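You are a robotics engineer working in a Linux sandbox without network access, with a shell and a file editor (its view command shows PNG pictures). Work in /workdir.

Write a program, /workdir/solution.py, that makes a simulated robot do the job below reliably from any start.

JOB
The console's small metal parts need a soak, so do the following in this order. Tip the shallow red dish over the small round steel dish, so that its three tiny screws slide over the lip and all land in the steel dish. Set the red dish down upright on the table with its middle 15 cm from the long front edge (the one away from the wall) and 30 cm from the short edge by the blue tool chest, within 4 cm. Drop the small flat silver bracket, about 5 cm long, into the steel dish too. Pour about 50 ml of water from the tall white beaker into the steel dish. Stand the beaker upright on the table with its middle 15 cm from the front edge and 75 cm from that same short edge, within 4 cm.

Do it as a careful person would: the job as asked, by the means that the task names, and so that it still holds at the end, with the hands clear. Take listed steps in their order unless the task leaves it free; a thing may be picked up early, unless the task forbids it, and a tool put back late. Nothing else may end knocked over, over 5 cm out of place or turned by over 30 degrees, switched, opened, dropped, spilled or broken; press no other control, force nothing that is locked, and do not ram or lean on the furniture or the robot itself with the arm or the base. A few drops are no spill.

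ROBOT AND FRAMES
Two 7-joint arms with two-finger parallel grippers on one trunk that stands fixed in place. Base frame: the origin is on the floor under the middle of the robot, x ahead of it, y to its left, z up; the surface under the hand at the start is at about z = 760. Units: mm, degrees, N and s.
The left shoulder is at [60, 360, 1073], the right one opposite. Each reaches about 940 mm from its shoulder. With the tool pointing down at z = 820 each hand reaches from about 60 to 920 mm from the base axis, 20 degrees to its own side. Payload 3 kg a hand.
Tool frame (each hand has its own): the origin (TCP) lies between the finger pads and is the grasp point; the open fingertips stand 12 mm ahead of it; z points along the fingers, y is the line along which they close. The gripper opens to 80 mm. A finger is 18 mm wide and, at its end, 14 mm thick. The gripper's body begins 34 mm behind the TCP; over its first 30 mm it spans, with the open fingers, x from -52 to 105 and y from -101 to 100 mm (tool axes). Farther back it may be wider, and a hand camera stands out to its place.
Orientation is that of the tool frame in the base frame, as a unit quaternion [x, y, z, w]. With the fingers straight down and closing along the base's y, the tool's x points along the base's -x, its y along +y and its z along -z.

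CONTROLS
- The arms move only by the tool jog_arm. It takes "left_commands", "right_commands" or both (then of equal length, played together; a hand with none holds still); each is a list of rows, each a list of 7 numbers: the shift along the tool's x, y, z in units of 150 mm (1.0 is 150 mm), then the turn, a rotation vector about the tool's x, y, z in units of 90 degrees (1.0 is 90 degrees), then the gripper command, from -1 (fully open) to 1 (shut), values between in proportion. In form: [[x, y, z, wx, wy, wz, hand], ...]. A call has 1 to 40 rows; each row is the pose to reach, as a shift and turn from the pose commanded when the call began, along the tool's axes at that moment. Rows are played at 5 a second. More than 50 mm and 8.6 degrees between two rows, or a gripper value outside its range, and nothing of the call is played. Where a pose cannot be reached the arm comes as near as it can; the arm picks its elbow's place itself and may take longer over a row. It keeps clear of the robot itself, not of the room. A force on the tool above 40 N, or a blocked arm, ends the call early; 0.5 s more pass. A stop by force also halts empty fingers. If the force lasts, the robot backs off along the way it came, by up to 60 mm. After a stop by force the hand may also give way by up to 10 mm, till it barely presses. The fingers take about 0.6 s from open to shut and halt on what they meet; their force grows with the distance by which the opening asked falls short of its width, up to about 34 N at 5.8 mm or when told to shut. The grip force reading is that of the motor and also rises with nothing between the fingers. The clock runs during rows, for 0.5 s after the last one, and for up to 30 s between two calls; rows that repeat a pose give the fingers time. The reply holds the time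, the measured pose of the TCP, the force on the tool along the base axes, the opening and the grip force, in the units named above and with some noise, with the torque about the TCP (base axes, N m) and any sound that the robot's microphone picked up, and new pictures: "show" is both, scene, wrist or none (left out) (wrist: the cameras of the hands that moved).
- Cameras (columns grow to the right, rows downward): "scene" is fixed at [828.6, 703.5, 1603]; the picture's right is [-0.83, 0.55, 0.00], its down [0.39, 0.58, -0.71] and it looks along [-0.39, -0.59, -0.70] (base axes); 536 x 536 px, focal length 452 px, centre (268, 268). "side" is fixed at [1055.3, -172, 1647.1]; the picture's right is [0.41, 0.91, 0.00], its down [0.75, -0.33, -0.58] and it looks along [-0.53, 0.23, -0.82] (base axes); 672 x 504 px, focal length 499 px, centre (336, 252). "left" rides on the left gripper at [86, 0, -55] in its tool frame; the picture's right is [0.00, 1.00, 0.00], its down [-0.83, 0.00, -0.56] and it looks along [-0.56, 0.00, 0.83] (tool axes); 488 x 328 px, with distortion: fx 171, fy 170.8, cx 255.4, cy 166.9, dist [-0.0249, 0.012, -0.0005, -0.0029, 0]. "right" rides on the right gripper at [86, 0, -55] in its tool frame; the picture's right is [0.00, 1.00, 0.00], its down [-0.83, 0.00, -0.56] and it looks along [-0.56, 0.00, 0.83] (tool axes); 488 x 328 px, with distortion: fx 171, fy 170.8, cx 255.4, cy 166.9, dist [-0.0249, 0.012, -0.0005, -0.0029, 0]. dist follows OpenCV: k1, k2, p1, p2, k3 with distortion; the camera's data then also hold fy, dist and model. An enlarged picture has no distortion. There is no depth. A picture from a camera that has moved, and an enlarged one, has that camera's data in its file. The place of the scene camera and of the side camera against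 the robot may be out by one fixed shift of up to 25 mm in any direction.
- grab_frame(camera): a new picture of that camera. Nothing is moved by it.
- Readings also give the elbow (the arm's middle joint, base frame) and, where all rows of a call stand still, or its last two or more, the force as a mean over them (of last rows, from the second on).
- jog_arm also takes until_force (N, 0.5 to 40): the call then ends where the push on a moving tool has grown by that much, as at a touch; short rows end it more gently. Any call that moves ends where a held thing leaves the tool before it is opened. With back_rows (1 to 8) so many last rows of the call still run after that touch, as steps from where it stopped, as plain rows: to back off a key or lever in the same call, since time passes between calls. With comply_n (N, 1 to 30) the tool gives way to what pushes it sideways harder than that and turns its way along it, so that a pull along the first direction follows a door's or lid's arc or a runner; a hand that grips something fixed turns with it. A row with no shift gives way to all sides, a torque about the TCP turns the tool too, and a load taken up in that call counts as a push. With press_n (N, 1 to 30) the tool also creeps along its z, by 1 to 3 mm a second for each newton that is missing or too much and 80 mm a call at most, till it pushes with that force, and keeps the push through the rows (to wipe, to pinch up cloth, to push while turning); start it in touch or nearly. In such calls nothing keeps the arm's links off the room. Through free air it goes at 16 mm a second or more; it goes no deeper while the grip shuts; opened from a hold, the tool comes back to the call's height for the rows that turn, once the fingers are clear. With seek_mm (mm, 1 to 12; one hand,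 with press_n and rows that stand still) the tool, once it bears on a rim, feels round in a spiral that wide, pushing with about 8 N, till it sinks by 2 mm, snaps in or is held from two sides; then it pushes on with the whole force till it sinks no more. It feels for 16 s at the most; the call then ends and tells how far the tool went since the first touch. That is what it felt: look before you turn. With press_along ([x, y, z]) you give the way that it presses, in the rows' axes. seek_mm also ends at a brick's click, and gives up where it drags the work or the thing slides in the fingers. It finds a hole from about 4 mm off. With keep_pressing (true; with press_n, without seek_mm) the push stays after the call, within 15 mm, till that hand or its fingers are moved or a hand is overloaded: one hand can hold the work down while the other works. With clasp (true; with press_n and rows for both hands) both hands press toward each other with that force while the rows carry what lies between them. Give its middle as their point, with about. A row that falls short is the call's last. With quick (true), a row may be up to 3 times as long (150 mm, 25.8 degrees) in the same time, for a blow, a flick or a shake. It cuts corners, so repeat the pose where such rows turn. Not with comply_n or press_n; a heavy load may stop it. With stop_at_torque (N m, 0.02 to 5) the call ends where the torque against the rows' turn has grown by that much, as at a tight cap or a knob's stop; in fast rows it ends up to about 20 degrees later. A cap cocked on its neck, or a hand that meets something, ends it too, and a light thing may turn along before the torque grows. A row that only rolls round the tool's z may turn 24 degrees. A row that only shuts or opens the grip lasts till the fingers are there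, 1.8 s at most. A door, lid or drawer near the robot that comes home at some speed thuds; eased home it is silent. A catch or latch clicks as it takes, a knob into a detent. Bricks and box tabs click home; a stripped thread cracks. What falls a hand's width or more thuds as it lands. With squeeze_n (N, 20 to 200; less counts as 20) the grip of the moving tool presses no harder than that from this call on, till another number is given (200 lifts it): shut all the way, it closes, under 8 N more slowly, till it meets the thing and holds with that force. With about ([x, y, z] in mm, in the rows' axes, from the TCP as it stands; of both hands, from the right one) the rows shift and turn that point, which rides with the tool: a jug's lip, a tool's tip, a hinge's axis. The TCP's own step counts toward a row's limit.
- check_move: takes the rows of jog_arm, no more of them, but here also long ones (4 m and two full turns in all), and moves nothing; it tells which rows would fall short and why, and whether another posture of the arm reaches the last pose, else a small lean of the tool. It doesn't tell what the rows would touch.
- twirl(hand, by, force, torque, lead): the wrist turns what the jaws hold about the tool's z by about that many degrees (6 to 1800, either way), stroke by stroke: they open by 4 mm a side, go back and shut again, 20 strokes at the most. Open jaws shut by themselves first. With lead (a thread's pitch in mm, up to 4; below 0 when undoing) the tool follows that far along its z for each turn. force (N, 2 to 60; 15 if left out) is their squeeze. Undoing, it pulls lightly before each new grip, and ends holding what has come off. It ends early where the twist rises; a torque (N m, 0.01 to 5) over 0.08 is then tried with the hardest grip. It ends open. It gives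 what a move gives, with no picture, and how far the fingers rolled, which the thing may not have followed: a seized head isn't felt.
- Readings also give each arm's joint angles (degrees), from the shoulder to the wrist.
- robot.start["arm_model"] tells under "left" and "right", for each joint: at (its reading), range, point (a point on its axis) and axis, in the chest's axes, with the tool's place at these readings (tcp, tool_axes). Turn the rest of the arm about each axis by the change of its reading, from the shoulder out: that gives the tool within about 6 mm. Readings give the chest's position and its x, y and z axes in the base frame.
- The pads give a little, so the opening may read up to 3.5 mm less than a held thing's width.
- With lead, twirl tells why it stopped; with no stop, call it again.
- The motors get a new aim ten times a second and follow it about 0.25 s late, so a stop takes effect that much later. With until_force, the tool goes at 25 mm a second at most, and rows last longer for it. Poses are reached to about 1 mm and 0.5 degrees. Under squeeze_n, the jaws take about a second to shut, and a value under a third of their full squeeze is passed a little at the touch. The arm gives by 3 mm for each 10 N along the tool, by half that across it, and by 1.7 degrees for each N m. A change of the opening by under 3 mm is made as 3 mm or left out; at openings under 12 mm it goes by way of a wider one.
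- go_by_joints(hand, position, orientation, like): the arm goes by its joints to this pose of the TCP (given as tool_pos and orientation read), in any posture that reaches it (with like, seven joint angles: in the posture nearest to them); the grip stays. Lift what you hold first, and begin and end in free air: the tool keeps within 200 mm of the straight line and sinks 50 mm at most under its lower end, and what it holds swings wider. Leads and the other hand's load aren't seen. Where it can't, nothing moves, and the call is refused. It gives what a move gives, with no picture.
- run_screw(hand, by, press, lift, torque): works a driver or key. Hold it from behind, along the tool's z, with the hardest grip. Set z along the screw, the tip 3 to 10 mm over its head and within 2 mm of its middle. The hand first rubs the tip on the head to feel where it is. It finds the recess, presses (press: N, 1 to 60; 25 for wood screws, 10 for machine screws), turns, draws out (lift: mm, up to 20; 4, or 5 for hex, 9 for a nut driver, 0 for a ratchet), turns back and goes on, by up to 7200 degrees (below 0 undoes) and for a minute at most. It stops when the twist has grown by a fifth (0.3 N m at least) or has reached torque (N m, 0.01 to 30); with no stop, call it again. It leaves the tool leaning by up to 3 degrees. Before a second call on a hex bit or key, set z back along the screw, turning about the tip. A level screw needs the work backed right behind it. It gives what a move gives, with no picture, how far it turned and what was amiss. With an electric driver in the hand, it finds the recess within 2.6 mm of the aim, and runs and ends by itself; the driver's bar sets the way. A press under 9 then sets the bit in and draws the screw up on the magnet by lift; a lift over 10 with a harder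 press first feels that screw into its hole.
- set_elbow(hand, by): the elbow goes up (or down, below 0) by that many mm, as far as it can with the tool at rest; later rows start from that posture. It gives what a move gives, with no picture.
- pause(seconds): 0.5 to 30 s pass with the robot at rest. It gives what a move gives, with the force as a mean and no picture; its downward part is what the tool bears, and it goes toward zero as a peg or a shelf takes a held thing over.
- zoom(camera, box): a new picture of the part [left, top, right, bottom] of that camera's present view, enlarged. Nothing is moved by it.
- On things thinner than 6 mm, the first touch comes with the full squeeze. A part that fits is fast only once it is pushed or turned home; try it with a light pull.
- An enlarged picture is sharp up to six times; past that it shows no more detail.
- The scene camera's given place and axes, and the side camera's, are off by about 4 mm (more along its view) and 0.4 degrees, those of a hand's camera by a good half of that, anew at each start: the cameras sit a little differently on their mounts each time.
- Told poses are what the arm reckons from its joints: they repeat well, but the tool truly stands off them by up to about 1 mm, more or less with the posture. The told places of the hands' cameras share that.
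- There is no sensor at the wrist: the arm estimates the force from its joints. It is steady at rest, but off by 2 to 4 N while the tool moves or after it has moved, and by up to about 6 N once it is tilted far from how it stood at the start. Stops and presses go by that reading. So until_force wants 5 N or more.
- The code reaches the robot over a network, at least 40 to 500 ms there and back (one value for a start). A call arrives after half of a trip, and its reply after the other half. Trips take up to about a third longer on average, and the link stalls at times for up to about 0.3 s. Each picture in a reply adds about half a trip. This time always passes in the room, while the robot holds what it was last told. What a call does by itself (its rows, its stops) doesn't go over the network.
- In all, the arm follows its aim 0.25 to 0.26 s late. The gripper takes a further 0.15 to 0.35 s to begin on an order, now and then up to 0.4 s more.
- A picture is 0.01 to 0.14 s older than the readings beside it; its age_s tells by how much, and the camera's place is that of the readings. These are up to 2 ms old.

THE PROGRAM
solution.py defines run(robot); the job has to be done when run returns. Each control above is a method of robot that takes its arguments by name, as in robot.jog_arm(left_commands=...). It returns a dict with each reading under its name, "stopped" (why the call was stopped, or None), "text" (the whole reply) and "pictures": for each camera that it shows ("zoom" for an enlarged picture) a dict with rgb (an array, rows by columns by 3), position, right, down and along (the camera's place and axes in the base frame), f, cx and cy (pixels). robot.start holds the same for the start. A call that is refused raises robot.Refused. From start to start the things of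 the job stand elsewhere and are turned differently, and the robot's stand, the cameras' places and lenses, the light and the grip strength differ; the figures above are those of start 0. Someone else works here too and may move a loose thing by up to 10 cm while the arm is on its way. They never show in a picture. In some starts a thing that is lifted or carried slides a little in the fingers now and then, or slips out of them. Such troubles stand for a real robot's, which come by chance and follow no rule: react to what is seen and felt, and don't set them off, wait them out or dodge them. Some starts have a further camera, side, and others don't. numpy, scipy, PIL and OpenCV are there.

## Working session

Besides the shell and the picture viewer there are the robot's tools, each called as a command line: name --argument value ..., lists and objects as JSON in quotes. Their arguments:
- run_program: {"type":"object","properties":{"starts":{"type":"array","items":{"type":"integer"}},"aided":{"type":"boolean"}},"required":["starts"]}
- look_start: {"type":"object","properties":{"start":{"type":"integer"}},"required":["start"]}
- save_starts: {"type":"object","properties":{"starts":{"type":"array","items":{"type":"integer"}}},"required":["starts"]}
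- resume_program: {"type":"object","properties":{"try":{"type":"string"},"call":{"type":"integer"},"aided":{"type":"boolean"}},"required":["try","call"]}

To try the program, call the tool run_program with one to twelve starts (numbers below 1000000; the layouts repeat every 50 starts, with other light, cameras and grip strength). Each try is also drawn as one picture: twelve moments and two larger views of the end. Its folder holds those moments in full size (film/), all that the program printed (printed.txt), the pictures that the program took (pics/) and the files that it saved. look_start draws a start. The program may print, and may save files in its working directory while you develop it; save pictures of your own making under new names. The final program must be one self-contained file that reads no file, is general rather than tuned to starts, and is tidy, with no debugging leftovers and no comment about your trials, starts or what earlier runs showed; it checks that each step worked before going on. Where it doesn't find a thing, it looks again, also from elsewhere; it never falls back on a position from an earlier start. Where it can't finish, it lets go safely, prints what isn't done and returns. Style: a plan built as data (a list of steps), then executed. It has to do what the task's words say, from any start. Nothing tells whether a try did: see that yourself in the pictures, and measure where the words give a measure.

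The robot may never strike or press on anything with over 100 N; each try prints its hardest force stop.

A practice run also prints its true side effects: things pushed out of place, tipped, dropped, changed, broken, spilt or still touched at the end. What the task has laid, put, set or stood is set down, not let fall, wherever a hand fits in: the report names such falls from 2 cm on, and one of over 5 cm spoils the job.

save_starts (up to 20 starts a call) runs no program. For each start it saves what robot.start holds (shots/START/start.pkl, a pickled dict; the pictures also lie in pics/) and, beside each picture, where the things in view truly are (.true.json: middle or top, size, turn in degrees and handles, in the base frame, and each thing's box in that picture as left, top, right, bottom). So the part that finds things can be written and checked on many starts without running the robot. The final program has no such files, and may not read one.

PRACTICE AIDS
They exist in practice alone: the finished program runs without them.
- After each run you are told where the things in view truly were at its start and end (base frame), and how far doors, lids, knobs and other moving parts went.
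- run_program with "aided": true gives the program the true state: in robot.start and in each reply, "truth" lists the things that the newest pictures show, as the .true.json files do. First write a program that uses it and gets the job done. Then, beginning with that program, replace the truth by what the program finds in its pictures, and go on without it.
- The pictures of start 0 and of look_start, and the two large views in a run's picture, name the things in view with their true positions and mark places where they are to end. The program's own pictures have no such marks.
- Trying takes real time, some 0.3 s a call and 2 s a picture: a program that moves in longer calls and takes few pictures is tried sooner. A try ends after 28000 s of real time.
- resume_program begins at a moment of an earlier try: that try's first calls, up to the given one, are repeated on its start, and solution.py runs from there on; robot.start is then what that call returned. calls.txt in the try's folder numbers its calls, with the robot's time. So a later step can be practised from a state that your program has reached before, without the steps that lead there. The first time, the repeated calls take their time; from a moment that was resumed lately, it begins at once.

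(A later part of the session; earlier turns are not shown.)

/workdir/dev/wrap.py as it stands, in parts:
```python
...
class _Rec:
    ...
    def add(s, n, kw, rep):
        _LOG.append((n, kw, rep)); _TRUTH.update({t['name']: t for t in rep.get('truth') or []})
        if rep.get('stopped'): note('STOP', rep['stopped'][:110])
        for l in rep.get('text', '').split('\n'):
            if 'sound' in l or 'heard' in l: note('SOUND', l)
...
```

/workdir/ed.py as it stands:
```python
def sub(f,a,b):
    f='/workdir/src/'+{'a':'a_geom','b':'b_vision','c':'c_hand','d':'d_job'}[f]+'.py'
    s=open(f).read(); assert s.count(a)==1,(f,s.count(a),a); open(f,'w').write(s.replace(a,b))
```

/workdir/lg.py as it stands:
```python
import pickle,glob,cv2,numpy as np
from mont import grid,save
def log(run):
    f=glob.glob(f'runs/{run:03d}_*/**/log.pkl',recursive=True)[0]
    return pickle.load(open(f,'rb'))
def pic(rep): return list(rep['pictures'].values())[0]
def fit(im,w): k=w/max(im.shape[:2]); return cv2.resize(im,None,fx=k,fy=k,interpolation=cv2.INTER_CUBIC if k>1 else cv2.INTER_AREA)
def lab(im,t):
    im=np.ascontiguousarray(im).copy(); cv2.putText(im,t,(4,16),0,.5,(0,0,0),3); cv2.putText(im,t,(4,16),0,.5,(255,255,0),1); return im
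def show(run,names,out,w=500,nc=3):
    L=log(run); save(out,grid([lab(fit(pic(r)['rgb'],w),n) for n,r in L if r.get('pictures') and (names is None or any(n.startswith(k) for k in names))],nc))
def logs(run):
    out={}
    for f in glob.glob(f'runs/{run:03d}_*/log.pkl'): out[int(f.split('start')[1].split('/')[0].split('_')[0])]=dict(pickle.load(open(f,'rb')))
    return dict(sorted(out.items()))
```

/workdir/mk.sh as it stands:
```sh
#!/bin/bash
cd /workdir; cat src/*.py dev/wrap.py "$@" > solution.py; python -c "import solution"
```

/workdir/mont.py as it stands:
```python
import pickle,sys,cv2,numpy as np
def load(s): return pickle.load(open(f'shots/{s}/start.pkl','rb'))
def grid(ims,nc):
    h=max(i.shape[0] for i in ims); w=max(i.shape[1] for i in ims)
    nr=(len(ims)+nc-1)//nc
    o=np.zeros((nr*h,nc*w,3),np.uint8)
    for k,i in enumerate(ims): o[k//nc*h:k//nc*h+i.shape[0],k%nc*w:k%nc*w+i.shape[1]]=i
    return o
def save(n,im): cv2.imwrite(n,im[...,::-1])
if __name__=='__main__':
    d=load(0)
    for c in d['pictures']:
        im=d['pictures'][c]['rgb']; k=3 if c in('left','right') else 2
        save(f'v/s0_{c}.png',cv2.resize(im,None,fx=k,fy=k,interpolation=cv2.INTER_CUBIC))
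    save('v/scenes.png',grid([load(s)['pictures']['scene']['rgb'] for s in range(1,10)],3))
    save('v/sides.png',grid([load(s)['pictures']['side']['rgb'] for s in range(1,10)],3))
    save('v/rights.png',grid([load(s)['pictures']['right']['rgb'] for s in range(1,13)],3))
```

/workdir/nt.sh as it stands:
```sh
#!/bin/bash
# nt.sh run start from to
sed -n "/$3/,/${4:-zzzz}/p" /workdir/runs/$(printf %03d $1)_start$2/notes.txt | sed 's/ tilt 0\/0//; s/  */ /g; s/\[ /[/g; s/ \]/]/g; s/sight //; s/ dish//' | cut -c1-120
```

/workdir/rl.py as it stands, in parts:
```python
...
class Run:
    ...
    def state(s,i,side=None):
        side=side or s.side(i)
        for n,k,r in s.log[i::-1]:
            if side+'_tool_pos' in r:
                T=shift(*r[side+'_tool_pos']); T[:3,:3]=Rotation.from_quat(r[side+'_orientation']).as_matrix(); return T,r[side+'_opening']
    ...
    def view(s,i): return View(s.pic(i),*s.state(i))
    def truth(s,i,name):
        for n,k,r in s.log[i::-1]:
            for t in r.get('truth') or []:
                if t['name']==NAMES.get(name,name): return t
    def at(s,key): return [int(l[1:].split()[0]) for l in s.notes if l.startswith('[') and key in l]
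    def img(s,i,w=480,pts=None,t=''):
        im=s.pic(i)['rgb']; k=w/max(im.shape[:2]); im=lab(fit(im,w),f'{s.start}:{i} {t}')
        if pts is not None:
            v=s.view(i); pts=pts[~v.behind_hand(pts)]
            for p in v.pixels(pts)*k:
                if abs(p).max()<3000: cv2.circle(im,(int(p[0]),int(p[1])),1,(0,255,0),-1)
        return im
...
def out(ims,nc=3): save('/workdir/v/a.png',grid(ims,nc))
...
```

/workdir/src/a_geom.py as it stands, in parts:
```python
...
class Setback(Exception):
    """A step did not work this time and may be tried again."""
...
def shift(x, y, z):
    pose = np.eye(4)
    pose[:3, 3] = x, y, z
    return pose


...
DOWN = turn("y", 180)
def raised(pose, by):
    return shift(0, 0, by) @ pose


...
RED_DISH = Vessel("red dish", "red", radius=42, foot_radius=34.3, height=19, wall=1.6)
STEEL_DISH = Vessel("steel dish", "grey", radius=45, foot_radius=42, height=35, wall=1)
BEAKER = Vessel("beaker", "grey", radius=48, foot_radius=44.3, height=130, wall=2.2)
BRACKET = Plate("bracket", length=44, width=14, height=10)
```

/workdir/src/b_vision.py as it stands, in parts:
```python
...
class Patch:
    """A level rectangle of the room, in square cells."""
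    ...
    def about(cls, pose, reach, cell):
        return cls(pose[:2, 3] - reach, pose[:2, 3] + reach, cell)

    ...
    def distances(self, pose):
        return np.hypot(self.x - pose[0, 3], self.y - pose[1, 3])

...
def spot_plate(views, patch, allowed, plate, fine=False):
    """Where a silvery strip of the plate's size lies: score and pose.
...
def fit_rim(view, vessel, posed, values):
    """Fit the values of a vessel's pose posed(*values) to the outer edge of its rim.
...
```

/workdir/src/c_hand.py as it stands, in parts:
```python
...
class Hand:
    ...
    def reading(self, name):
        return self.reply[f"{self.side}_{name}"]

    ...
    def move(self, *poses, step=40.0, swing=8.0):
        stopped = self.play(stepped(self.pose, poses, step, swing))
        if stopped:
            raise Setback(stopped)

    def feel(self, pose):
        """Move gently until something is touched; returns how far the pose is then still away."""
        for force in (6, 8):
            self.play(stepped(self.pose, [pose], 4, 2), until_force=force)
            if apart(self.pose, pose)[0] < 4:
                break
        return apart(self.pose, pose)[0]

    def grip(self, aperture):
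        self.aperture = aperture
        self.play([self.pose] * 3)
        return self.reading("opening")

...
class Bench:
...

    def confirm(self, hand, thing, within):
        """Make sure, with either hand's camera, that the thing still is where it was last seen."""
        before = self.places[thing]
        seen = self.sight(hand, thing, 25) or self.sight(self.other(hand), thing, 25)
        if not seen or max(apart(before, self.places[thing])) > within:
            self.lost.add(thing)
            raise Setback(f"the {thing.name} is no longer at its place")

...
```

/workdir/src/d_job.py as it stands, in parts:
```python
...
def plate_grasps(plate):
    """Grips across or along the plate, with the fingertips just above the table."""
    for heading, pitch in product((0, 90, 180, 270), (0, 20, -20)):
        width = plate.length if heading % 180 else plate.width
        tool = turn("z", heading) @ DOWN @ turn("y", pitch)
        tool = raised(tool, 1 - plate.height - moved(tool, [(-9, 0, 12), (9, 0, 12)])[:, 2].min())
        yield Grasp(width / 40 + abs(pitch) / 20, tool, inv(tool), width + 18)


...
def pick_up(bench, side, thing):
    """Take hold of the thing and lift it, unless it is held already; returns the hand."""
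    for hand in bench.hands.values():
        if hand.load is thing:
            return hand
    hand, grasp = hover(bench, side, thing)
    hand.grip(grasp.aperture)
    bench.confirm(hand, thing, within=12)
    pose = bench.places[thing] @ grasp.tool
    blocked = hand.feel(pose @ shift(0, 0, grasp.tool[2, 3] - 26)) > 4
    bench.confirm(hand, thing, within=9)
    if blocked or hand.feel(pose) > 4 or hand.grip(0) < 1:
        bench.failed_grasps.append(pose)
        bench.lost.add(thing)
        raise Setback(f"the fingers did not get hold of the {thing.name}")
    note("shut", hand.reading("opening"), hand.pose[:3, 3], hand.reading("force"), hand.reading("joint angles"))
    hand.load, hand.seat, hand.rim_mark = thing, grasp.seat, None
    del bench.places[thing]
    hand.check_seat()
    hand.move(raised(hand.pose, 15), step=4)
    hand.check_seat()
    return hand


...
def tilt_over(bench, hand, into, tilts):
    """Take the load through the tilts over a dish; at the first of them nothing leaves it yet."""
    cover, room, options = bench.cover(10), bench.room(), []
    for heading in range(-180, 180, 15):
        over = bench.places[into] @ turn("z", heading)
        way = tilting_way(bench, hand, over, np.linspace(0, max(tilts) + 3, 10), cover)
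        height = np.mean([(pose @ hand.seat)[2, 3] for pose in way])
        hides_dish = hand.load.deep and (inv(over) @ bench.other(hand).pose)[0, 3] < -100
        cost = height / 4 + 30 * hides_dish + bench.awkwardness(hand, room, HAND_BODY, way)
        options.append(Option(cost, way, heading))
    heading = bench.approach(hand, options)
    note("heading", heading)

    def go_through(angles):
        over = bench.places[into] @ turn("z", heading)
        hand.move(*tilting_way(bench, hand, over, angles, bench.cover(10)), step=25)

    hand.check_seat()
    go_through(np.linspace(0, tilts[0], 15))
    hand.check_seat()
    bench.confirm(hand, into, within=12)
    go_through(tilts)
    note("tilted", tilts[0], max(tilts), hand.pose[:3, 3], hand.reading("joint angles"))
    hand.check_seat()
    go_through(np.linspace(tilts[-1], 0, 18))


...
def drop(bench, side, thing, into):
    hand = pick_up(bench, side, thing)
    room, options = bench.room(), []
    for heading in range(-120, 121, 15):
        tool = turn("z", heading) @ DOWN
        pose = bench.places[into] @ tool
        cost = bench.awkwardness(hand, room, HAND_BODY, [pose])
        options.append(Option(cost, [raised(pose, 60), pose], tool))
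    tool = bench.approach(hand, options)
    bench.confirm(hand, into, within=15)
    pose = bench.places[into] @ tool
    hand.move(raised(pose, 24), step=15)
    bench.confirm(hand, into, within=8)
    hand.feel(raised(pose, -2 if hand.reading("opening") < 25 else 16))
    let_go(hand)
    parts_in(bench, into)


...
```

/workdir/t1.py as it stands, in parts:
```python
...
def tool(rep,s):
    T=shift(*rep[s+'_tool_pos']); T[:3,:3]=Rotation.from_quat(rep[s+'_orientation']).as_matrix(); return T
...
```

```bash
cd /workdir && cat > t6.py <<'E'
from rl import *
for r in [Run(13,1),Run(13,37),Run(14,29),Run(14,0),Run(14,8)]:
  for side in ('right','left'):
    A=[];B=[];N=[]
    for th in (RED_DISH,STEEL_DISH,BEAKER):
      for i in r.at('sight %s %s'%(side,th.name)):
        if r.log[i][0]!='zoom': continue
        t=r.truth(i,th); P=np.r_[t['centre'][:2],760+th.height]; v=r.view(i)
        if norm(P-v.eye)>300: continue
        m,s=fit_rim(v,th,shift,P)
        if s<.85: continue
        R=v.tool[:3,:3]; d=R.T@(P-v.eye); B.append(R.T@(P-m)); A.append(np.c_[np.eye(3),np.cross(np.eye(3),d).T*np.pi/180]); N.append(th.name[0])
    if len(A)<3: continue
    A=np.array(A);B=np.array(B)
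    x=np.linalg.lstsq(np.r_[A.reshape(-1,6),np.diag([.2,.2,.2,3,3,3])],np.r_[B.ravel(),np.zeros(6)],rcond=None)[0]
    res=B-A@x
    print(r.start,side,len(A),'mean',B.mean(0),'sd',B.std(0),'fit',x.round(2).tolist(),'res',res.std(0),{n:round(B[np.array(N)==n,2].mean(),1) for n in set(N)})
    if side=='right':
      o=[]
      for i in r.at('sight right bracket')[:6]:
        if r.log[i][0]!='zoom': continue
        t=r.truth(i,BRACKET); P=shift(*t['centre'][:2],770); v=r.view(i); v.eye+=v.tool[:3,:3]@B.mean(0)
        p=Patch.about(P,45,.5); s,q=spot_plate([v],p,p.distances(P)<15,BRACKET,True)
        o.append('%.2f %.0f,%.0f'%(s,*(q[:2,3]-P[:2,3])))
      print('   ',' | '.join(o))
E
python t6.py | sed 's/np.float64//g'
```

```text
1 right 6 mean [2.6 0.5 0.2] sd [0.8 0.2 0.7] fit [3.02, 0.54, 0.43, 0.03, -0.17, -0.07] res [0.7 0.2 0.6] {'s': (0.3), 'r': (0.0)}
    0.67 2,2 | 0.60 5,4 | 0.66 0,-2 | 0.67 2,2 | 0.61 5,4
1 left 3 mean [ 1.3 -0.3 -2.4] sd [0.7 0.2 0.1] fit [1.33, -0.16, -2.37, -0.01, -0.03, 0.08] res [0.6 0.2 0.1] {'b': (-2.4)}
37 right 7 mean [-0.3 -1.1  7.3] sd [0.6 0.2 0.5] fit [-0.63, -1.07, 7.08, -0.0, 0.12, -0.0] res [0.5 0.2 0.5] {'s': (7.2), 'r': (7.4)}
    0.65 3,-1 | 0.54 -2,1 | 0.59 0,0 | 0.55 -2,-0 | 0.53 -2,-2
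29 right 22 mean [ 0.1 -1.1  0.8] sd [0.5 0.3 0.3] fit [-0.52, -1.26, 0.55, -0.04, 0.19, -0.04] res [0.5 0.2 0.3] {'b': (1.1), 's': (0.7), 'r': (0.8)}
    0.61 1,9 | 0.56 -1,-4
29 left 8 mean [-1.2 -0.6  3.4] sd [0.8 0.4 0.2] fit [-1.08, -0.78, 3.53, 0.06, -0.09, -0.19] res [0.8 0.4 0.2] {'b': (3.4)}
0 right 5 mean [ 2.   0.8 -1.2] sd [0.4 0.3 0.2] fit [2.05, 0.72, -1.2, -0.0, -0.01, -0.04] res [0.4 0.3 0.2] {'s': (-1.2), 'r': (-1.3)}
    0.63 -0,1 | 0.69 0,-2
0 left 10 mean [ 1.4 -3.6  1.6] sd [0.5 0.6 0.2] fit [1.51, -3.46, 1.64, 0.02, -0.04, 0.08] res [0.5 0.6 0.2] {'b': (1.6), 's': (1.6)}
8 right 6 mean [ 1.7 -1.4 -0. ] sd [0.8 0.6 0.6] fit [1.07, -1.04, -0.28, 0.13, 0.2, -0.05] res [0.7 0.6 0.6] {'s': (0.6), 'r': (-0.6)}
    0.60 0,-0 | 0.53 -1,-0 | 0.59 0,-0 | 0.52 -1,-0 | 0.58 0,-0 | 0.54 -6,-2
```

```bash
cd /workdir && ./nt.sh 14 29 "== drop" "== pour"; python -c "
from rl import *
r=Run(14,29); L=r.at('sight right bracket')
out([r.img(L[0]-1,520),r.img(L[0],520),r.img(L[1],520)],3)"
```

```text
[110 170s] == drop the bracket into the steel
[112 174s] grasp right 22.56 32 [75. -0.1 -20.]
[115 176s] right bracket 0.46 0.54 1 [684.5 36.5] err [-0.5 4.5 0.] 1 deg 
[118 182s] right bracket 0.41 0.42 1 [683. 29.5] err [-2. -2.5 0.] 1 deg 
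[120 187s] shut 9.00 [684.7 36.5 775.8] [1.3, -0.8, 2.8] [43.4, 54.5, -15.6, 84.4, 48.4, 37.7, -84.4]
[125 194s] right steel 0.47 0.82 0.71 [482.8 -27.9] err [0.8 1.1 -0.5] 
[128 196s] right steel 0.25 0.96 0.65 [482.4 -27.9] err [0.4 1.1 -0.5] 
[135 204s] right steel 0.78 1.00 0.64 [482.9 -28.] err [0.9 1. -0.5] 
[135 204s] AREA steel 1160.64
[135 204s] == pour 50 ml into the steel
```

View /workdir/v/a.png

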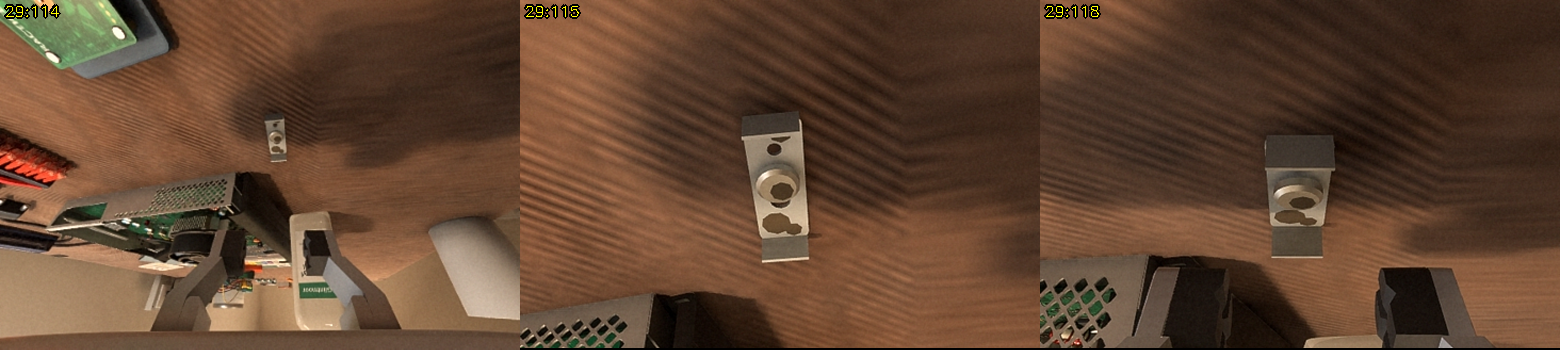

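```bash
cd /workdir && python - <<'E'
from ed import *
sub('d','raised(tool, 1 - plate.height','raised(tool, 0.3 - plate.height')
sub('d','''    bench.confirm(hand, thing, within=12)
    pose = bench.places[thing] @ grasp.tool
    blocked = hand.feel(pose @ shift(0, 0, grasp.tool[2, 3] - 26)) > 4
    bench.confirm(hand, thing, within=9)
    if blocked or hand.feel(pose) > 4 or hand.grip(0) < 1:
        bench.failed_grasps.append(pose)
        bench.lost.add(thing)
        raise Setback(f"the fingers did not get hold of the {thing.name}")
''','''    for short in (26 - grasp.tool[2, 3], 0):
        bench.confirm(hand, thing)
        pose = bench.places[thing] @ grasp.tool
        if hand.feel(pose @ shift(0, 0, -short)) > 4 or not short and hand.grip(0) < 1:
            bench.failed_grasps.append(pose)
            bench.lost.add(thing)
            raise Setback(f"the fingers did not get hold of the {thing.name}")
''')
sub('d','bench.confirm(hand, into, within=12)','bench.confirm(hand, into)')
sub('d','''    bench.confirm(hand, into, within=15)
    pose = bench.places[into] @ tool
    hand.move(raised(pose, 24), step=15)
    bench.confirm(hand, into, within=8)
    hand.feel(raised(pose, -2 if hand.reading("opening") < 25 else 16))
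''','''    for height in (24, -2 if hand.reading("opening") < 25 else 16):
        bench.confirm(hand, into)
        hand.feel(raised(bench.places[into] @ tool, height))
''')
sub('c','def confirm(self, hand, thing, within):','def confirm(self, hand, thing):')
sub('c','self.places[thing])) > within:','self.places[thing])) > 13:')
E
./mk.sh
cat > sm.sh <<'E'
#!/bin/bash
# one-line digest per try
for d in $(ls -d /workdir/runs/$(printf %03d $1)_start* | sort -t t -k3 -n); do echo -n "${d##*start}: "; grep -h "SETBACK\|POURED\|grasp \|heading\|AREA\|no way\|rank\|OFFTRACK\|SOUND\|REFUSED\|NONE\|Error\|passed its" $d/notes.txt | sed 's/^\[\([0-9]*\) [0-9]*s\] SETBACK/SB@\1/; s/^\[[0-9]* [0-9]*s\] //; s/\([0-9]\)\.[0-9]*/\1/g; s/  */ /g; s/\[ /[/g; s/ \]/]/g; s/ dish//; s/AREA steel /A/; s/heading /h/; s/grasp right/gR/; s/grasp left/gL/; s/the //g' | cut -c1-60 | tr '\n' ';'; echo; done
E
chmod +x sm.sh
```

```text
(no output)
```

run_program --starts '[29,37,8,1,26,35]' --aided true

```text
start 29: the program ran to its end; ended at 297 s after 205 calls; force stops 0; side effects: none; picture: runs/015_start29/film.png
truly, at the start (base frame, mm): screw dish middle [840.0, -140.0, 770.0], turned -90.0 degrees; steel rinse dish middle [482.0, -29.0, 778.0], turned 87.0 degrees; work table middle [880.0, 300.0, 383.0], turned -90.0 degrees; drive bracket middle [685.0, 32.0, 765.0], turned 81.0 degrees; water beaker middle [418.0, 317.0, 825.0], turned -52.0 degrees; alcohol bottle cap middle [674.0, 222.0, 924.0], turned -89.0 degrees; flux bottle nozzle cap middle [680.0, 284.0, 857.0], turned -90.0 degrees; isopropyl alcohol bottle middle [674.0, 222.0, 844.0], turned -89.0 degrees; soldering station power key middle [790.0, -222.0, 846.0], slid to -0.0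 (shut 0.0, open 2.0); soldering iron lead middle [680.0, -256.0, 769.0]; flux bottle middle [680.0, 284.0, 803.0], turned -90.0 degrees; temperature dial middle [832.0, -274.0, 853.0], turned to -120.0 degrees (shut -120.0, open 120.0); console front cover middle [730.0, 201.0, 785.0], turned -90.0 degrees
truly, at the end (base frame, mm): screw dish middle [520.0, -270.0, 770.0], turned -132.0 degrees; steel rinse dish middle [482.0, -29.0, 778.0], turned 87.0 degrees; work table middle [880.0, 300.0, 383.0], turned -90.0 degrees; drive bracket middle [482.0, -30.0, 773.0], turned -3.0 degrees; water beaker middle [519.0, 182.0, 825.0], turned -41.0 degrees; alcohol bottle cap middle [674.0, 222.0, 924.0], turned -89.0 degrees; flux bottle nozzle cap middle [680.0, 284.0, 857.0], turned -90.0 degrees
truly, parts that move: soldering station power key slides from 0 (shut) to 2 (open) mm: -0 at the start, -0 to -0 on the way, -0 at the end; temperature dial turns from -120 (shut) to 120 (open) degrees: -120 at the start, -120 to -120 on the way, -120 at the end; cooling fan rotor turns from 0 (shut) to 360 (open) degrees: -0 at the start, -0 to -0 on the way, -0 at the end; resistor box lid turns from 0 (shut) to 105 (open) degrees: -0 at the start, -0 to -0 on the way, -0 at the end; brass wool slides from 0 (shut) to 12 (open) mm: -0 at the start, -0 to -0 on the way, -0 at the end; fume extractor key slides from 0 (shut) to 2 (open) mm: -0 at the start, -0 to -0 on the way, -0 at the end
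drop the bracket into the steel dish: the bracket is no longer at its place

start 37: the program ran to its end; ended at 286 s after 211 calls; force stops 1, the hardest at 40 N; side effects: water jug is still touched; picture: runs/015_start37/film.png
truly, at the start (base frame, mm): screw dish middle [690.0, -90.0, 770.0], turned -90.0 degrees; steel rinse dish middle [440.0, 44.0, 778.0], turned 112.0 degrees; work table middle [730.0, 350.0, 383.0], turned -90.0 degrees; drive bracket middle [542.0, 48.0, 765.0], turned 156.0 degrees; water beaker middle [269.0, 350.0, 825.0], turned -109.0 degrees; alcohol bottle cap middle [524.0, 272.0, 924.0], turned -89.0 degrees; soldering station power key middle [640.0, -172.0, 846.0], slid to -0.0 (shut 0.0, open 2.0); temperature dial middle [682.0, -224.0, 853.0], turned to -120.0 degrees (shut -120.0, open 120.0); flux bottle nozzle cap middle [530.0, 334.0, 857.0], turned -90.0 degrees; isopropyl alcohol bottle middle [524.0, 272.0, 844.0], turned -89.0 degrees; soldering station middle [670.0, -200.0, 802.0], turned -90.0 degrees; flux bottle middle [530.0, 334.0, 803.0], turned -90.0 degrees; console front cover middle [580.0, 251.0, 785.0], turned -90.0 degrees; soldering iron middle [657.0, -315.0, 800.0], turned 0.0 degrees; soldering iron lead middle [530.0, -206.0, 769.0]; cooling fan rotor middle [675.0, 213.0, 813.0], turned to -0.0 degrees (shut 0.0, open 360.0)
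truly, at the end (base frame, mm): screw dish middle [367.0, -208.0, 770.0], turned -59.0 degrees; steel rinse dish middle [440.0, 44.0, 778.0], turned 112.0 degrees; case screw middle [464.0, 27.0, 766.0], turned -141.0 degrees; case screw middle [438.0, 21.0, 766.0], turned -1.0 degrees; work table middle [730.0, 350.0, 383.0], turned -90.0 degrees; drive bracket middle [447.0, 42.0, 774.0], turned 99.0 degrees; water beaker middle [444.0, 173.0, 839.0], turned -67.0 degrees; alcohol bottle cap middle [524.0, 272.0, 924.0], turned -89.0 degrees; isopropyl alcohol bottle middle [524.0, 272.0, 844.0], turned -89.0 degrees; flux bottle nozzle cap middle [530.0, 334.0, 857.0], turned -90.0 degrees; console front cover middle [580.0, 251.0, 785.0], turned -90.0 degrees; flux bottle middle [530.0, 334.0, 803.0], turned -90.0 degrees; cooling fan rotor middle [675.0, 213.0, 813.0], turned to -0.0 degrees (shut 0.0, open 360.0); opened games console middle [724.0, 246.0, 794.0], turned -90.0 degrees; resistor bundle middle [607.0, 443.0, 765.0], turned -88.0 degrees; green jumper wire middle [716.0, 363.0, 822.0]
truly, parts that move: soldering station power key slides from 0 (shut) to 2 (open) mm: -0 at the start, -0 to -0 on the way, -0 at the end; temperature dial turns from -120 (shut) to 120 (open) degrees: -120 at the start, -120 to -120 on the way, -120 at the end; cooling fan rotor turns from 0 (shut) to 360 (open) degrees: -0 at the start, -0 to -0 on the way, -0 at the end; brass wool slides from 0 (shut) to 12 (open) mm: -0 at the start, -0 to -0 on the way, -0 at the end; resistor box lid turns from 0 (shut) to 105 (open) degrees: -0 at the start, -0 to -0 on the way, -0 at the end
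pour 50 ml into the steel dish: the steel dish is no longer at its place
pour 50 ml into the steel dish: stopped in row 2 (left hand): the force on the tool passed its limit at 40 N (the readings are from after the stop); t
pour 50 ml into the steel dish: the beaker is sliding out of the fingers
pour 50 ml into the steel dish: the beaker is sliding out of the fingers

start 8: the program ran to its end; ended at 296 s after 183 calls; force stops 0; side effects: none; picture: runs/015_start8/film.png
truly, at the start (base frame, mm): screw dish middle [740.0, -90.0, 770.0], turned -90.0 degrees; steel rinse dish middle [448.0, -33.0, 778.0], turned -112.0 degrees; work table middle [780.0, 350.0, 383.0], turned -90.0 degrees; drive bracket middle [638.0, 92.0, 765.0], turned 9.0 degrees; water beaker middle [456.0, 430.0, 825.0], turned -92.0 degrees; alcohol bottle cap middle [574.0, 272.0, 924.0], turned -89.0 degrees; soldering station power key middle [690.0, -172.0, 846.0], slid to -0.0 (shut 0.0, open 2.0); temperature dial middle [732.0, -224.0, 853.0], turned to -120.0 degrees (shut -120.0, open 120.0); flux bottle nozzle cap middle [580.0, 334.0, 857.0], turned -90.0 degrees; isopropyl alcohol bottle middle [574.0, 272.0, 844.0], turned -89.0 degrees; soldering station middle [720.0, -200.0, 802.0], turned -90.0 degrees; flux bottle middle [580.0, 334.0, 803.0], turned -90.0 degrees; soldering iron lead middle [580.0, -206.0, 769.0]; console front cover middle [630.0, 251.0, 785.0], turned -90.0 degrees; practice board middle [655.0, -45.0, 770.0], turned -90.0 degrees; soldering iron middle [707.0, -315.0, 800.0], turned 0.0 degrees
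truly, at the end (base frame, mm): screw dish middle [425.0, -222.0, 770.0], turned -74.0 degrees; steel rinse dish middle [448.0, -33.0, 778.0], turned -112.0 degrees; work table middle [780.0, 350.0, 383.0], turned -90.0 degrees; drive bracket middle [443.0, -36.0, 769.0], turned 93.0 degrees; water beaker middle [422.0, 237.0, 825.0], turned -73.0 degrees; alcohol bottle cap middle [574.0, 272.0, 924.0], turned -89.0 degrees; flux bottle nozzle cap middle [580.0, 334.0, 857.0], turned -90.0 degrees; flux bottle middle [580.0, 334.0, 803.0], turned -90.0 degrees; isopropyl alcohol bottle middle [574.0, 272.0, 844.0], turned -89.0 degrees; brass wool middle [670.0, -410.0, 782.0], slid to -0.0 (shut 0.0, open 12.0); near box latch middle [674.0, 491.0, 778.0], turned to -0.0 degrees (shut 0.0, open 90.0); resistor bundle middle [657.0, 443.0, 765.0], turned -88.0 degrees; brass wool tip cleaner middle [670.0, -410.0, 774.0], turned -90.0 degrees; resistor box lid middle [719.0, 435.0, 791.0], turned to -0.0 degrees (shut 0.0, open 105.0); soldering iron middle [707.0, -315.0, 800.0], turned 0.0 degrees; programmer board middle [761.0, 455.0, 814.0], turned 82.0 degrees
truly, parts that move: soldering station power key slides from 0 (shut) to 2 (open) mm: -0 at the start, -0 to -0 on the way, -0 at the end; temperature dial turns from -120 (shut) to 120 (open) degrees: -120 at the start, -120 to -120 on the way, -120 at the end; cooling fan rotor turns from 0 (shut) to 360 (open) degrees: -0 at the start, -0 to -0 on the way, -0 at the end; brass wool slides from 0 (shut) to 12 (open) mm: -0 at the start, -0 to -0 on the way, -0 at the end; near box latch turns from 0 (shut) to 90 (open) degrees: -0 at the start, -0 to -0 on the way, -0 at the end; resistor box lid turns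 from 0 (shut) to 105 (open) degrees: -0 at the start, -0 to -0 on the way, -0 at the end; fume extractor key slides from 0 (shut) to 2 (open) mm: -0 at the start, -0 to -0 on the way, -0 at the end

start 1: the program ran to its end; ended at 390 s after 253 calls; force stops 1, the hardest at 40 N; side effects: screw dish was dropped, not set down; picture: runs/015_start1/film.png
truly, at the start (base frame, mm): screw dish middle [740.0, -140.0, 770.0], turned -90.0 degrees; steel rinse dish middle [416.0, -113.0, 778.0], turned -66.0 degrees; work table middle [780.0, 300.0, 383.0], turned -90.0 degrees; drive bracket middle [537.0, 66.0, 765.0], turned -129.0 degrees; water beaker middle [371.0, 91.0, 825.0], turned 7.0 degrees; alcohol bottle cap middle [574.0, 222.0, 924.0], turned -89.0 degrees; isopropyl alcohol bottle middle [574.0, 222.0, 844.0], turned -89.0 degrees; flux bottle nozzle cap middle [580.0, 284.0, 857.0], turned -90.0 degrees; cooling fan rotor middle [725.0, 163.0, 813.0], turned to -0.0 degrees (shut 0.0, open 360.0); console front cover middle [630.0, 201.0, 785.0], turned -90.0 degrees; flux bottle middle [580.0, 284.0, 803.0], turned -90.0 degrees; soldering station power key middle [690.0, -222.0, 846.0], slid to -0.0 (shut 0.0, open 2.0); yellow jumper wire middle [768.0, 327.0, 835.0]; temperature dial middle [732.0, -274.0, 853.0], turned to -120.0 degrees (shut -120.0, open 120.0); red jumper wire middle [772.0, 316.0, 829.0]; green jumper wire middle [766.0, 313.0, 822.0]
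truly, at the end (base frame, mm): screw dish middle [422.0, -269.0, 770.0], turned -164.0 degrees; steel rinse dish middle [416.0, -113.0, 778.0], turned -66.0 degrees; work table middle [780.0, 300.0, 383.0], turned -90.0 degrees; drive bracket middle [410.0, -113.0, 769.0], turned -180.0 degrees; water beaker middle [422.0, 182.0, 825.0], turned 17.0 degrees; alcohol bottle cap middle [574.0, 222.0, 924.0], turned -89.0 degrees; flux bottle nozzle cap middle [580.0, 284.0, 857.0], turned -90.0 degrees; flux bottle middle [580.0, 284.0, 803.0], turned -90.0 degrees; brass wool middle [670.0, -460.0, 782.0], slid to -0.0 (shut 0.0, open 12.0); isopropyl alcohol bottle middle [574.0, 222.0, 844.0], turned -89.0 degrees; brass wool tip cleaner middle [670.0, -460.0, 774.0], turned -90.0 degrees; soldering iron middle [707.0, -365.0, 800.0], turned 0.0 degrees; resistor bundle middle [657.0, 393.0, 765.0], turned -88.0 degrees
truly, parts that move: cooling fan rotor turns from 0 (shut) to 360 (open) degrees: -0 at the start, -0 to -0 on the way, -0 at the end; soldering station power key slides from 0 (shut) to 2 (open) mm: -0 at the start, -0 to -0 on the way, -0 at the end; temperature dial turns from -120 (shut) to 120 (open) degrees: -120 at the start, -120 to -120 on the way, -120 at the end; brass wool slides from 0 (shut) to 12 (open) mm: -0 at the start, -0 to -0 on the way, -0 at the end; resistor box lid turns from 0 (shut) to 105 (open) degrees: -0 at the start, -0 to -0 on the way, -0 at the end; fume extractor key slides from 0 (shut) to 2 (open) mm: -0 at the start, -0 to -0 on the way, -0 at the end
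set the red dish down: the red dish left the fingers
drop the bracket into the steel dish: the bracket left the fingers
drop the bracket into the steel dish: the bracket left the fingers

start 26: the program ran to its end; ended at 284 s after 186 calls; force stops 0; side effects: none; picture: runs/015_start26/film.png
truly, at the start (base frame, mm): screw dish middle [690.0, -90.0, 770.0], turned -90.0 degrees; steel rinse dish middle [371.0, 86.0, 778.0], turned -135.0 degrees; work table middle [730.0, 350.0, 383.0], turned -90.0 degrees; drive bracket middle [552.0, 87.0, 765.0], turned 125.0 degrees; water beaker middle [285.0, 514.0, 825.0], turned -6.0 degrees; alcohol bottle cap middle [524.0, 272.0, 924.0], turned -89.0 degrees; soldering station power key middle [640.0, -172.0, 846.0], slid to -0.0 (shut 0.0, open 2.0); flux bottle nozzle cap middle [530.0, 334.0, 857.0], turned -90.0 degrees; temperature dial middle [682.0, -224.0, 853.0], turned to -120.0 degrees (shut -120.0, open 120.0); isopropyl alcohol bottle middle [524.0, 272.0, 844.0], turned -89.0 degrees; soldering station middle [670.0, -200.0, 802.0], turned -90.0 degrees; flux bottle middle [530.0, 334.0, 803.0], turned -90.0 degrees; practice board middle [605.0, -45.0, 770.0], turned -90.0 degrees; console front cover middle [580.0, 251.0, 785.0], turned -90.0 degrees; soldering iron lead middle [530.0, -206.0, 769.0]; soldering iron middle [657.0, -315.0, 800.0], turned 0.0 degrees
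truly, at the end (base frame, mm): screw dish middle [371.0, -202.0, 770.0], turned -90.0 degrees; steel rinse dish middle [371.0, 86.0, 778.0], turned -135.0 degrees; work table middle [730.0, 350.0, 383.0], turned -90.0 degrees; drive bracket middle [367.0, 87.0, 769.0], turned 90.0 degrees; water beaker middle [360.0, 248.0, 825.0], turned 10.0 degrees; alcohol bottle cap middle [524.0, 272.0, 924.0], turned -89.0 degrees; flux bottle nozzle cap middle [530.0, 334.0, 857.0], turned -90.0 degrees; flux bottle middle [530.0, 334.0, 803.0], turned -90.0 degrees; isopropyl alcohol bottle middle [524.0, 272.0, 844.0], turned -89.0 degrees; brass wool middle [620.0, -410.0, 782.0], slid to -0.0 (shut 0.0, open 12.0); near box latch middle [624.0, 491.0, 778.0], turned to -0.0 degrees (shut 0.0, open 90.0); resistor bundle middle [607.0, 443.0, 765.0], turned -88.0 degrees; brass wool tip cleaner middle [620.0, -410.0, 774.0], turned -90.0 degrees; resistor box lid middle [669.0, 435.0, 791.0], turned to -0.0 degrees (shut 0.0, open 105.0); programmer board middle [711.0, 455.0, 814.0], turned 82.0 degrees; yellow jumper wire middle [718.0, 377.0, 835.0]
truly, parts that move: soldering station power key slides from 0 (shut) to 2 (open) mm: -0 at the start, -0 to -0 on the way, -0 at the end; temperature dial turns from -120 (shut) to 120 (open) degrees: -120 at the start, -120 to -120 on the way, -120 at the end; cooling fan rotor turns from 0 (shut) to 360 (open) degrees: -0 at the start, -0 to -0 on the way, -0 at the end; brass wool slides from 0 (shut) to 12 (open) mm: -0 at the start, -0 to -0 on the way, -0 at the end; near box latch turns from 0 (shut) to 90 (open) degrees: -0 at the start, -0 to -0 on the way, -0 at the end; resistor box lid turns from 0 (shut) to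 105 (open) degrees: -0 at the start, -0 to -0 on the way, -0 at the end; far box latch turns from 0 (shut) to 90 (open) degrees: -0 at the start, -0 to -0 on the way, -0 at the end

start 35: the program ran to its end; ended at 323 s after 240 calls; force stops 0; side effects: none; picture: runs/015_start35/film.png
truly, at the start (base frame, mm): screw dish middle [740.0, -140.0, 770.0], turned -90.0 degrees; steel rinse dish middle [540.0, -16.0, 778.0], turned 125.0 degrees; work table middle [780.0, 300.0, 383.0], turned -90.0 degrees; drive bracket middle [656.0, 15.0, 765.0], turned -16.0 degrees; water beaker middle [486.0, 383.0, 825.0], turned -96.0 degrees; alcohol bottle cap middle [574.0, 222.0, 924.0], turned -88.0 degrees; flux bottle nozzle cap middle [580.0, 284.0, 857.0], turned -90.0 degrees; isopropyl alcohol bottle middle [574.0, 222.0, 844.0], turned -88.0 degrees; soldering station power key middle [690.0, -222.0, 846.0], slid to -0.0 (shut 0.0, open 2.0); flux bottle middle [580.0, 284.0, 803.0], turned -90.0 degrees; temperature dial middle [732.0, -274.0, 853.0], turned to -120.0 degrees (shut -120.0, open 120.0); console front cover middle [630.0, 201.0, 785.0], turned -90.0 degrees; yellow jumper wire middle [768.0, 327.0, 835.0]; red jumper wire middle [771.0, 317.0, 829.0]; black jumper wire middle [774.0, 324.0, 830.0]; green jumper wire middle [766.0, 313.0, 822.0]
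truly, at the end (base frame, mm): screw dish middle [415.0, -273.0, 770.0], turned -72.0 degrees; steel rinse dish middle [540.0, -16.0, 778.0], turned 125.0 degrees; work table middle [780.0, 300.0, 383.0], turned -90.0 degrees; drive bracket middle [541.0, -17.0, 769.0], turned 92.0 degrees; water beaker middle [415.0, 180.0, 825.0], turned -92.0 degrees; alcohol bottle cap middle [574.0, 222.0, 924.0], turned -88.0 degrees; flux bottle nozzle cap middle [580.0, 284.0, 857.0], turned -90.0 degrees; flux bottle middle [580.0, 284.0, 803.0], turned -90.0 degrees; brass wool middle [670.0, -460.0, 782.0], slid to -0.0 (shut 0.0, open 12.0); isopropyl alcohol bottle middle [574.0, 222.0, 844.0], turned -88.0 degrees; brass wool tip cleaner middle [670.0, -460.0, 774.0], turned -90.0 degrees; soldering iron middle [707.0, -365.0, 800.0], turned 0.0 degrees; resistor bundle middle [656.0, 393.0, 765.0], turned -88.0 degrees
truly, parts that move: soldering station power key slides from 0 (shut) to 2 (open) mm: -0 at the start, -0 to -0 on the way, -0 at the end; temperature dial turns from -120 (shut) to 120 (open) degrees: -120 at the start, -120 to -120 on the way, -120 at the end; brass wool slides from 0 (shut) to 12 (open) mm: -0 at the start, -0 to -0 on the way, -0 at the end; cooling fan rotor turns from 0 (shut) to 360 (open) degrees: -0 at the start, -0 to -0 on the way, -0 at the end; resistor box lid turns from 0 (shut) to 105 (open) degrees: -0 at the start, -0 to -0 on the way, -0 at the end; fume extractor key slides from 0 (shut) to 2 (open) mm: -0 at the start, -0 to -0 on the way, -0 at the end; near box latch turns from 0 (shut) to 90 (open) degrees: -0 at the start, -0 to -0 on the way, -0 at the end
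tip the screws into the steel dish: the red dish left the fingers
tip the screws into the steel dish: stopped in row 25 (right hand): the arm was blocked (forearm on something outside); the commanded pose is now the 
tip the screws into the steel dish: the red dish left the fingers
```

```bash
cd /workdir && ./sm.sh 15
```

```text
1: A0;gR 4 18 [15 -18 0];h-45;A266;SB@79 red left fingers;gR 85 18 [0 18 0];gR 9 32 [45 0 0];STOP stopped in row 1 (right hand): force on tool passed its;SB@118 bracket left fingers;gR 10 32 [52 0 -0];SB@144 bracket left fingers;gR 12 32 [52 0 -0];A1101;gL 106 30 [0 -1 0];h-90;sight left steel 0 NONE;POURED 50;A1031;
8: A0;gR 2 18 [15 -18 -0];h-75;A245;gR 7 62 [-90 0 20];A1084;gL 96 30 [0 -1 0];h-90;sight left steel 0 NONE;POURED 57;A984;
26: A0; rank 1 2 2;gR 4 18 [0 -18 -0];h-75;A299;gR 13 62 [29 0 -19];OFFTRACK 4 0;A1165;gL 213 30 [-0 -1 12];h-90;sight left steel 0 NONE;POURED 48;A1093;
29: A0;gR 2 18 [30 -18 0];h-90;A302;gR 21 32 [75 0 -20];SB@94 bracket is no longer at its place; rank 1 29 23;gR 25 32 [82 0 -20];A1133;gL 85 30 [0 -1 -0];h-90;sight left steel 0 NONE;POURED 53;A1133;
35: A0;gR 3 18 [-15 -18 -10];SB@68 red left fingers;sight right red 0 NONE;A0;gR 13 18 [15 -18 -0]; rank 1 213 212;h-180;SB@98 stopped in row 25 (right hand): arm was blocked (forea;SB@102 red left fingers;A265;gR 108 18 [0 18 -0];h165;A279;gR 3 62 [-105 0 0];A1157;gL 87 30 [0 -1 0];h-75;sight left steel 0 NONE;POURED 57;A1097;
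37: A0; rank 1 6 5;gR 1 18 [-29 -18 -20];h-75;A209;gR 7 62 [60 0 0];A1255;gL 76 30 [-14 -1 25];h-75;sight left steel 0 NONE;sight right steel 0 0 23 [437 58] err [-2 14 -0] tilt 0/0 NO;SB@156 steel is no longer at its place;gL 71 30 [-15 -1 0];OFFTRACK 10 0;h-90;STOP stopped in row 2 (left hand): force on tool passed its ;SB@201 stopped in row 2 (left hand): force on tool passed it;OFFTRACK 4 0;OFFTRACK 8 0;SB@206 beaker is sliding out of fingers;OFFTRACK 8 0;SB@211 beaker is sliding out of fingers;
```

```bash
cd /workdir && ./nt.sh 15 1 "grasp right" "== pour" | grep -v "^.*right steel" | head -42; cat > cl.py <<'E'
from rl import *
r=Run(int(sys.argv[1]),int(sys.argv[2]))
for i in range(int(sys.argv[3]),int(sys.argv[4])+1):
    n,k,p=r.log[i]
    if n=='jog_arm':
        s='left' if 'left_commands' in k else 'right'; T=r.state(i,s)[0]
        print(i,p['time_s'],s[0],len(k[s+'_commands']),T[:3,3],Rotation.from_matrix((T@DOWN)[:3,:3]).as_euler('ZXY',degrees=True).round(),'F',p[s+'_force'],p[s+'_opening'],p[s+'_grasp_force'],np.int32(p[s+'_joint angles']),(p['stopped'] or '')[:150])
    elif n=='check_move' and 'every row' not in p['text']: print(i,p['text'][:200])
E
python cl.py 15 1 63 80;python cl.py 15 1 114 118
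```

```text
[57 90s] grasp right 4.66 18 [15. -18.1 0.]
[60 92s] right red 0.81 0.91 0.12 [741.6 -140.3] err [1.6 -0.3 -0.5] 
[63 96s] right red 0.54 0.73 1.31 [740.6 -140.] err [0.6 -0. -0.5] 
[65 100s] shut 3.00 [730.2 -101. 780.2] [-0.9, -1.0, 2.6] [20.0, 55.0, 6.3, 77.6, -29.4, 54.4, 27.5]
[68 110s] heading -45
[72 121s] tilted 56 110 [430.5 -124.6 938.4] [-25.5, 33.7, 34.8, 122.0, 45.2, 94.5, -56.5]
[77 130s] AREA steel 266.88
[77 130s] == set the red down
[79 137s] STOP stopped in row 25 (right hand): the held thing left the tool; the commanded pose is now the measured one
[79 137s] SETBACK the red left the fingers
[86 144s] right red 0.96 0.97 0.04 [429.7 -270.5] err [1.7 -2.5 -0.5] 
[88 148s] grasp right 85.54 18 [0. 18. 0.1]
[91 150s] right red 0.92 0.95 1.13 [429.6 -269.7] err [1.6 -1.7 -0.5] 
[94 154s] right red 0.59 0.87 1.88 [429.3 -270.] err [1.3 -2. -0.5] 
[96 158s] shut 2.60 [429.2 -310.5 780.2] [-3.7, 1.3, 2.1] [17.8, 14.9, -8.3, 152.9, 67.2, 22.1, -54.9]
[100 164s] STOP stopped in row 5 (right hand): the force on the tool changed by as much as was asked; the commanded pose
[101 165s] STOP stopped in row 2 (right hand): the force on the tool changed by as much as was asked; the commanded pose
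[101 165s] down 7.33 [-3.9, -1.4, 3.0]
[107 171s] right red 0.96 0.98 0.22 [424.6 -269.2] err [2.6 -0.2 -0.5] 
[107 171s] == drop the bracket into the steel
[109 176s] grasp right 9.71 32 [45. 0. 0.]
[112 178s] right bracket 0.64 0.67 1 [542. 69.5] err [5. 3.5 0.] -1 deg 
[115 183s] right bracket 0.51 0.64 1 [544. 72.5] err [7. 6.5 0.] 1 deg 
[117 188s] STOP stopped in row 1 (right hand): the force on the tool passed its limit at 40 N (the readings are from aft
[117 188s] shut 22.80 [544.3 72.7 773.6] [-2.2, -1.4, 0.3] [29.2, 43.8, 13.1, 102.2, -15.7, 35.8, -0.2]
[118 190s] SETBACK the bracket left the fingers
[128 207s] left bracket 0.67 0.69 1 [538.5 66.5] err [0.5 0.5 0.] 0 deg 
[133 221s] grasp right 10.90 32 [52. 0. -0.]
[136 223s] right bracket 0.63 0.65 1 [543.5 70.] err [5.5 4. 0.] 0 deg 
[139 228s] right bracket 0.47 0.61 1 [545.5 73.] err [7.5 7. 0.] 0 deg 
[141 233s] shut 12.90 [545.9 72.9 772.4] [-0.9, -1.9, 3.4] [29.0, 44.2, 13.3, 101.7, -15.9, 35.9, -0.4]
[144 236s] STOP stopped in row 1 (right hand): the held thing left the tool; the commanded pose is now the measured one
[144 236s] SETBACK the bracket left the fingers
[154 253s] left bracket 0.67 0.69 1 [538.1 65.5] err [0.1 0.5 0.] 0 deg 
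[159 267s] grasp right 12.00 32 [52.1 0. -0.]
[162 269s] right bracket 0.64 0.66 1 [543.6 69.5] err [5.6 4.5 0.] 0 deg 
[165 275s] right bracket 0.47 0.62 1 [545.6 72.] err [7.6 7. 0.] 0 deg 
[167 280s] shut 12.90 [545.1 72.1 772.6] [-1.5, -0.1, 0.2] [28.8, 43.9, 13.5, 102.2, -16.1, 35.7, 0.1]
[182 298s] AREA steel 1101.60
[182 298s] == pour 50 ml into the steel
64 98.5 r 7 [ 730.3 -101.   779.4] [ 15. -18.   0.] F [-0.6, -1.1, 0.6] 17.8 0.0 [ 19  55   6  77 -29  54  27] 
65 100.2 r 3 [ 730.4 -101.2  781. ] [ 15. -18.  -0.] F [-0.9, -1.0, 2.6] 3.0 30.8 [ 20  55   6  77 -29  54  27] 
66 101.7 r 4 [ 730.6 -100.7  794.6] [ 15. -18.   0.] F [-2.2, -2.5, -3.0] 2.6 31.3 [ 19  53   6  78 -28  55  26] 
68 109.8 r 32 [305.   -0.6 793.9] [ 45. -22.  -0.] F [-1.2, -2.0, 0.3] 2.6 30.9 [ 38  20  19 140 -51  36  58] 
69 113.5 r 15 [377.9 -73.3 876.1] [45. 34. -0.] F [-3.3, 1.2, -1.4] 2.6 31.3 [ -4   7  37 144  41  45 -46] 
72 121.0 r 31 [ 430.8 -125.5  938.3] [48. 88. -3.] F [-2.7, -0.3, -2.0] 2.6 31.4 [-25  33  34 122  45  94 -56] 
73 125.9 r 21 [304.9   1.8 795.2] [ 45. -22.  -0.] F [0.0, -2.8, 0.8] 2.3 31.0 [ 37  20  21 140 -51  37  58] 
75 130.0 r 16 [450.6 -56.6 945.6] [60. -0. 18.] F [-3.2, -0.6, -1.0] 2.3 31.2 [ 23  10  16 123  -9  64 -13] 
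79 137.0 r 28 [ 452.9 -243.8  875.1] [-50. -22.   0.] F [-1.9, 0.8, 1.1] 0.0 24.4 [ 15   7   3 139 -10  54  76] stopped in row 25 (right hand): the held thing left the tool; the commanded pose is now the measured one
80 138.3 r 3 [ 452.7 -243.7  875.4] [-50. -22.   0.] F [-0.4, 0.4, 1.6] 0.0 24.2 [ 15   7   3 139 -10  54  76] 
116 186.4 r 6 [544.1  72.5 772.6] [52. -0. -0.] F [-3.2, -1.6, 2.0] 32.0 0.2 [ 29  43  13 102 -15  35   0] 
117 187.6 r 3 [544.3  72.7 773.6] [52. -0.  0.] F [-2.2, -1.4, 0.3] 22.8 3.5 [ 29  43  13 102 -15  35   0] stopped in row 1 (right hand): the force on the tool passed its limit at 40 N (the readings are from after the stop); the commanded pose is now the me
118 189.6 r 4 [543.8  72.2 786.9] [52. -0.  0.] F [0.5, -1.0, -1.5] 0.0 24.3 [ 28  42  13 103 -15  36   0] 
```

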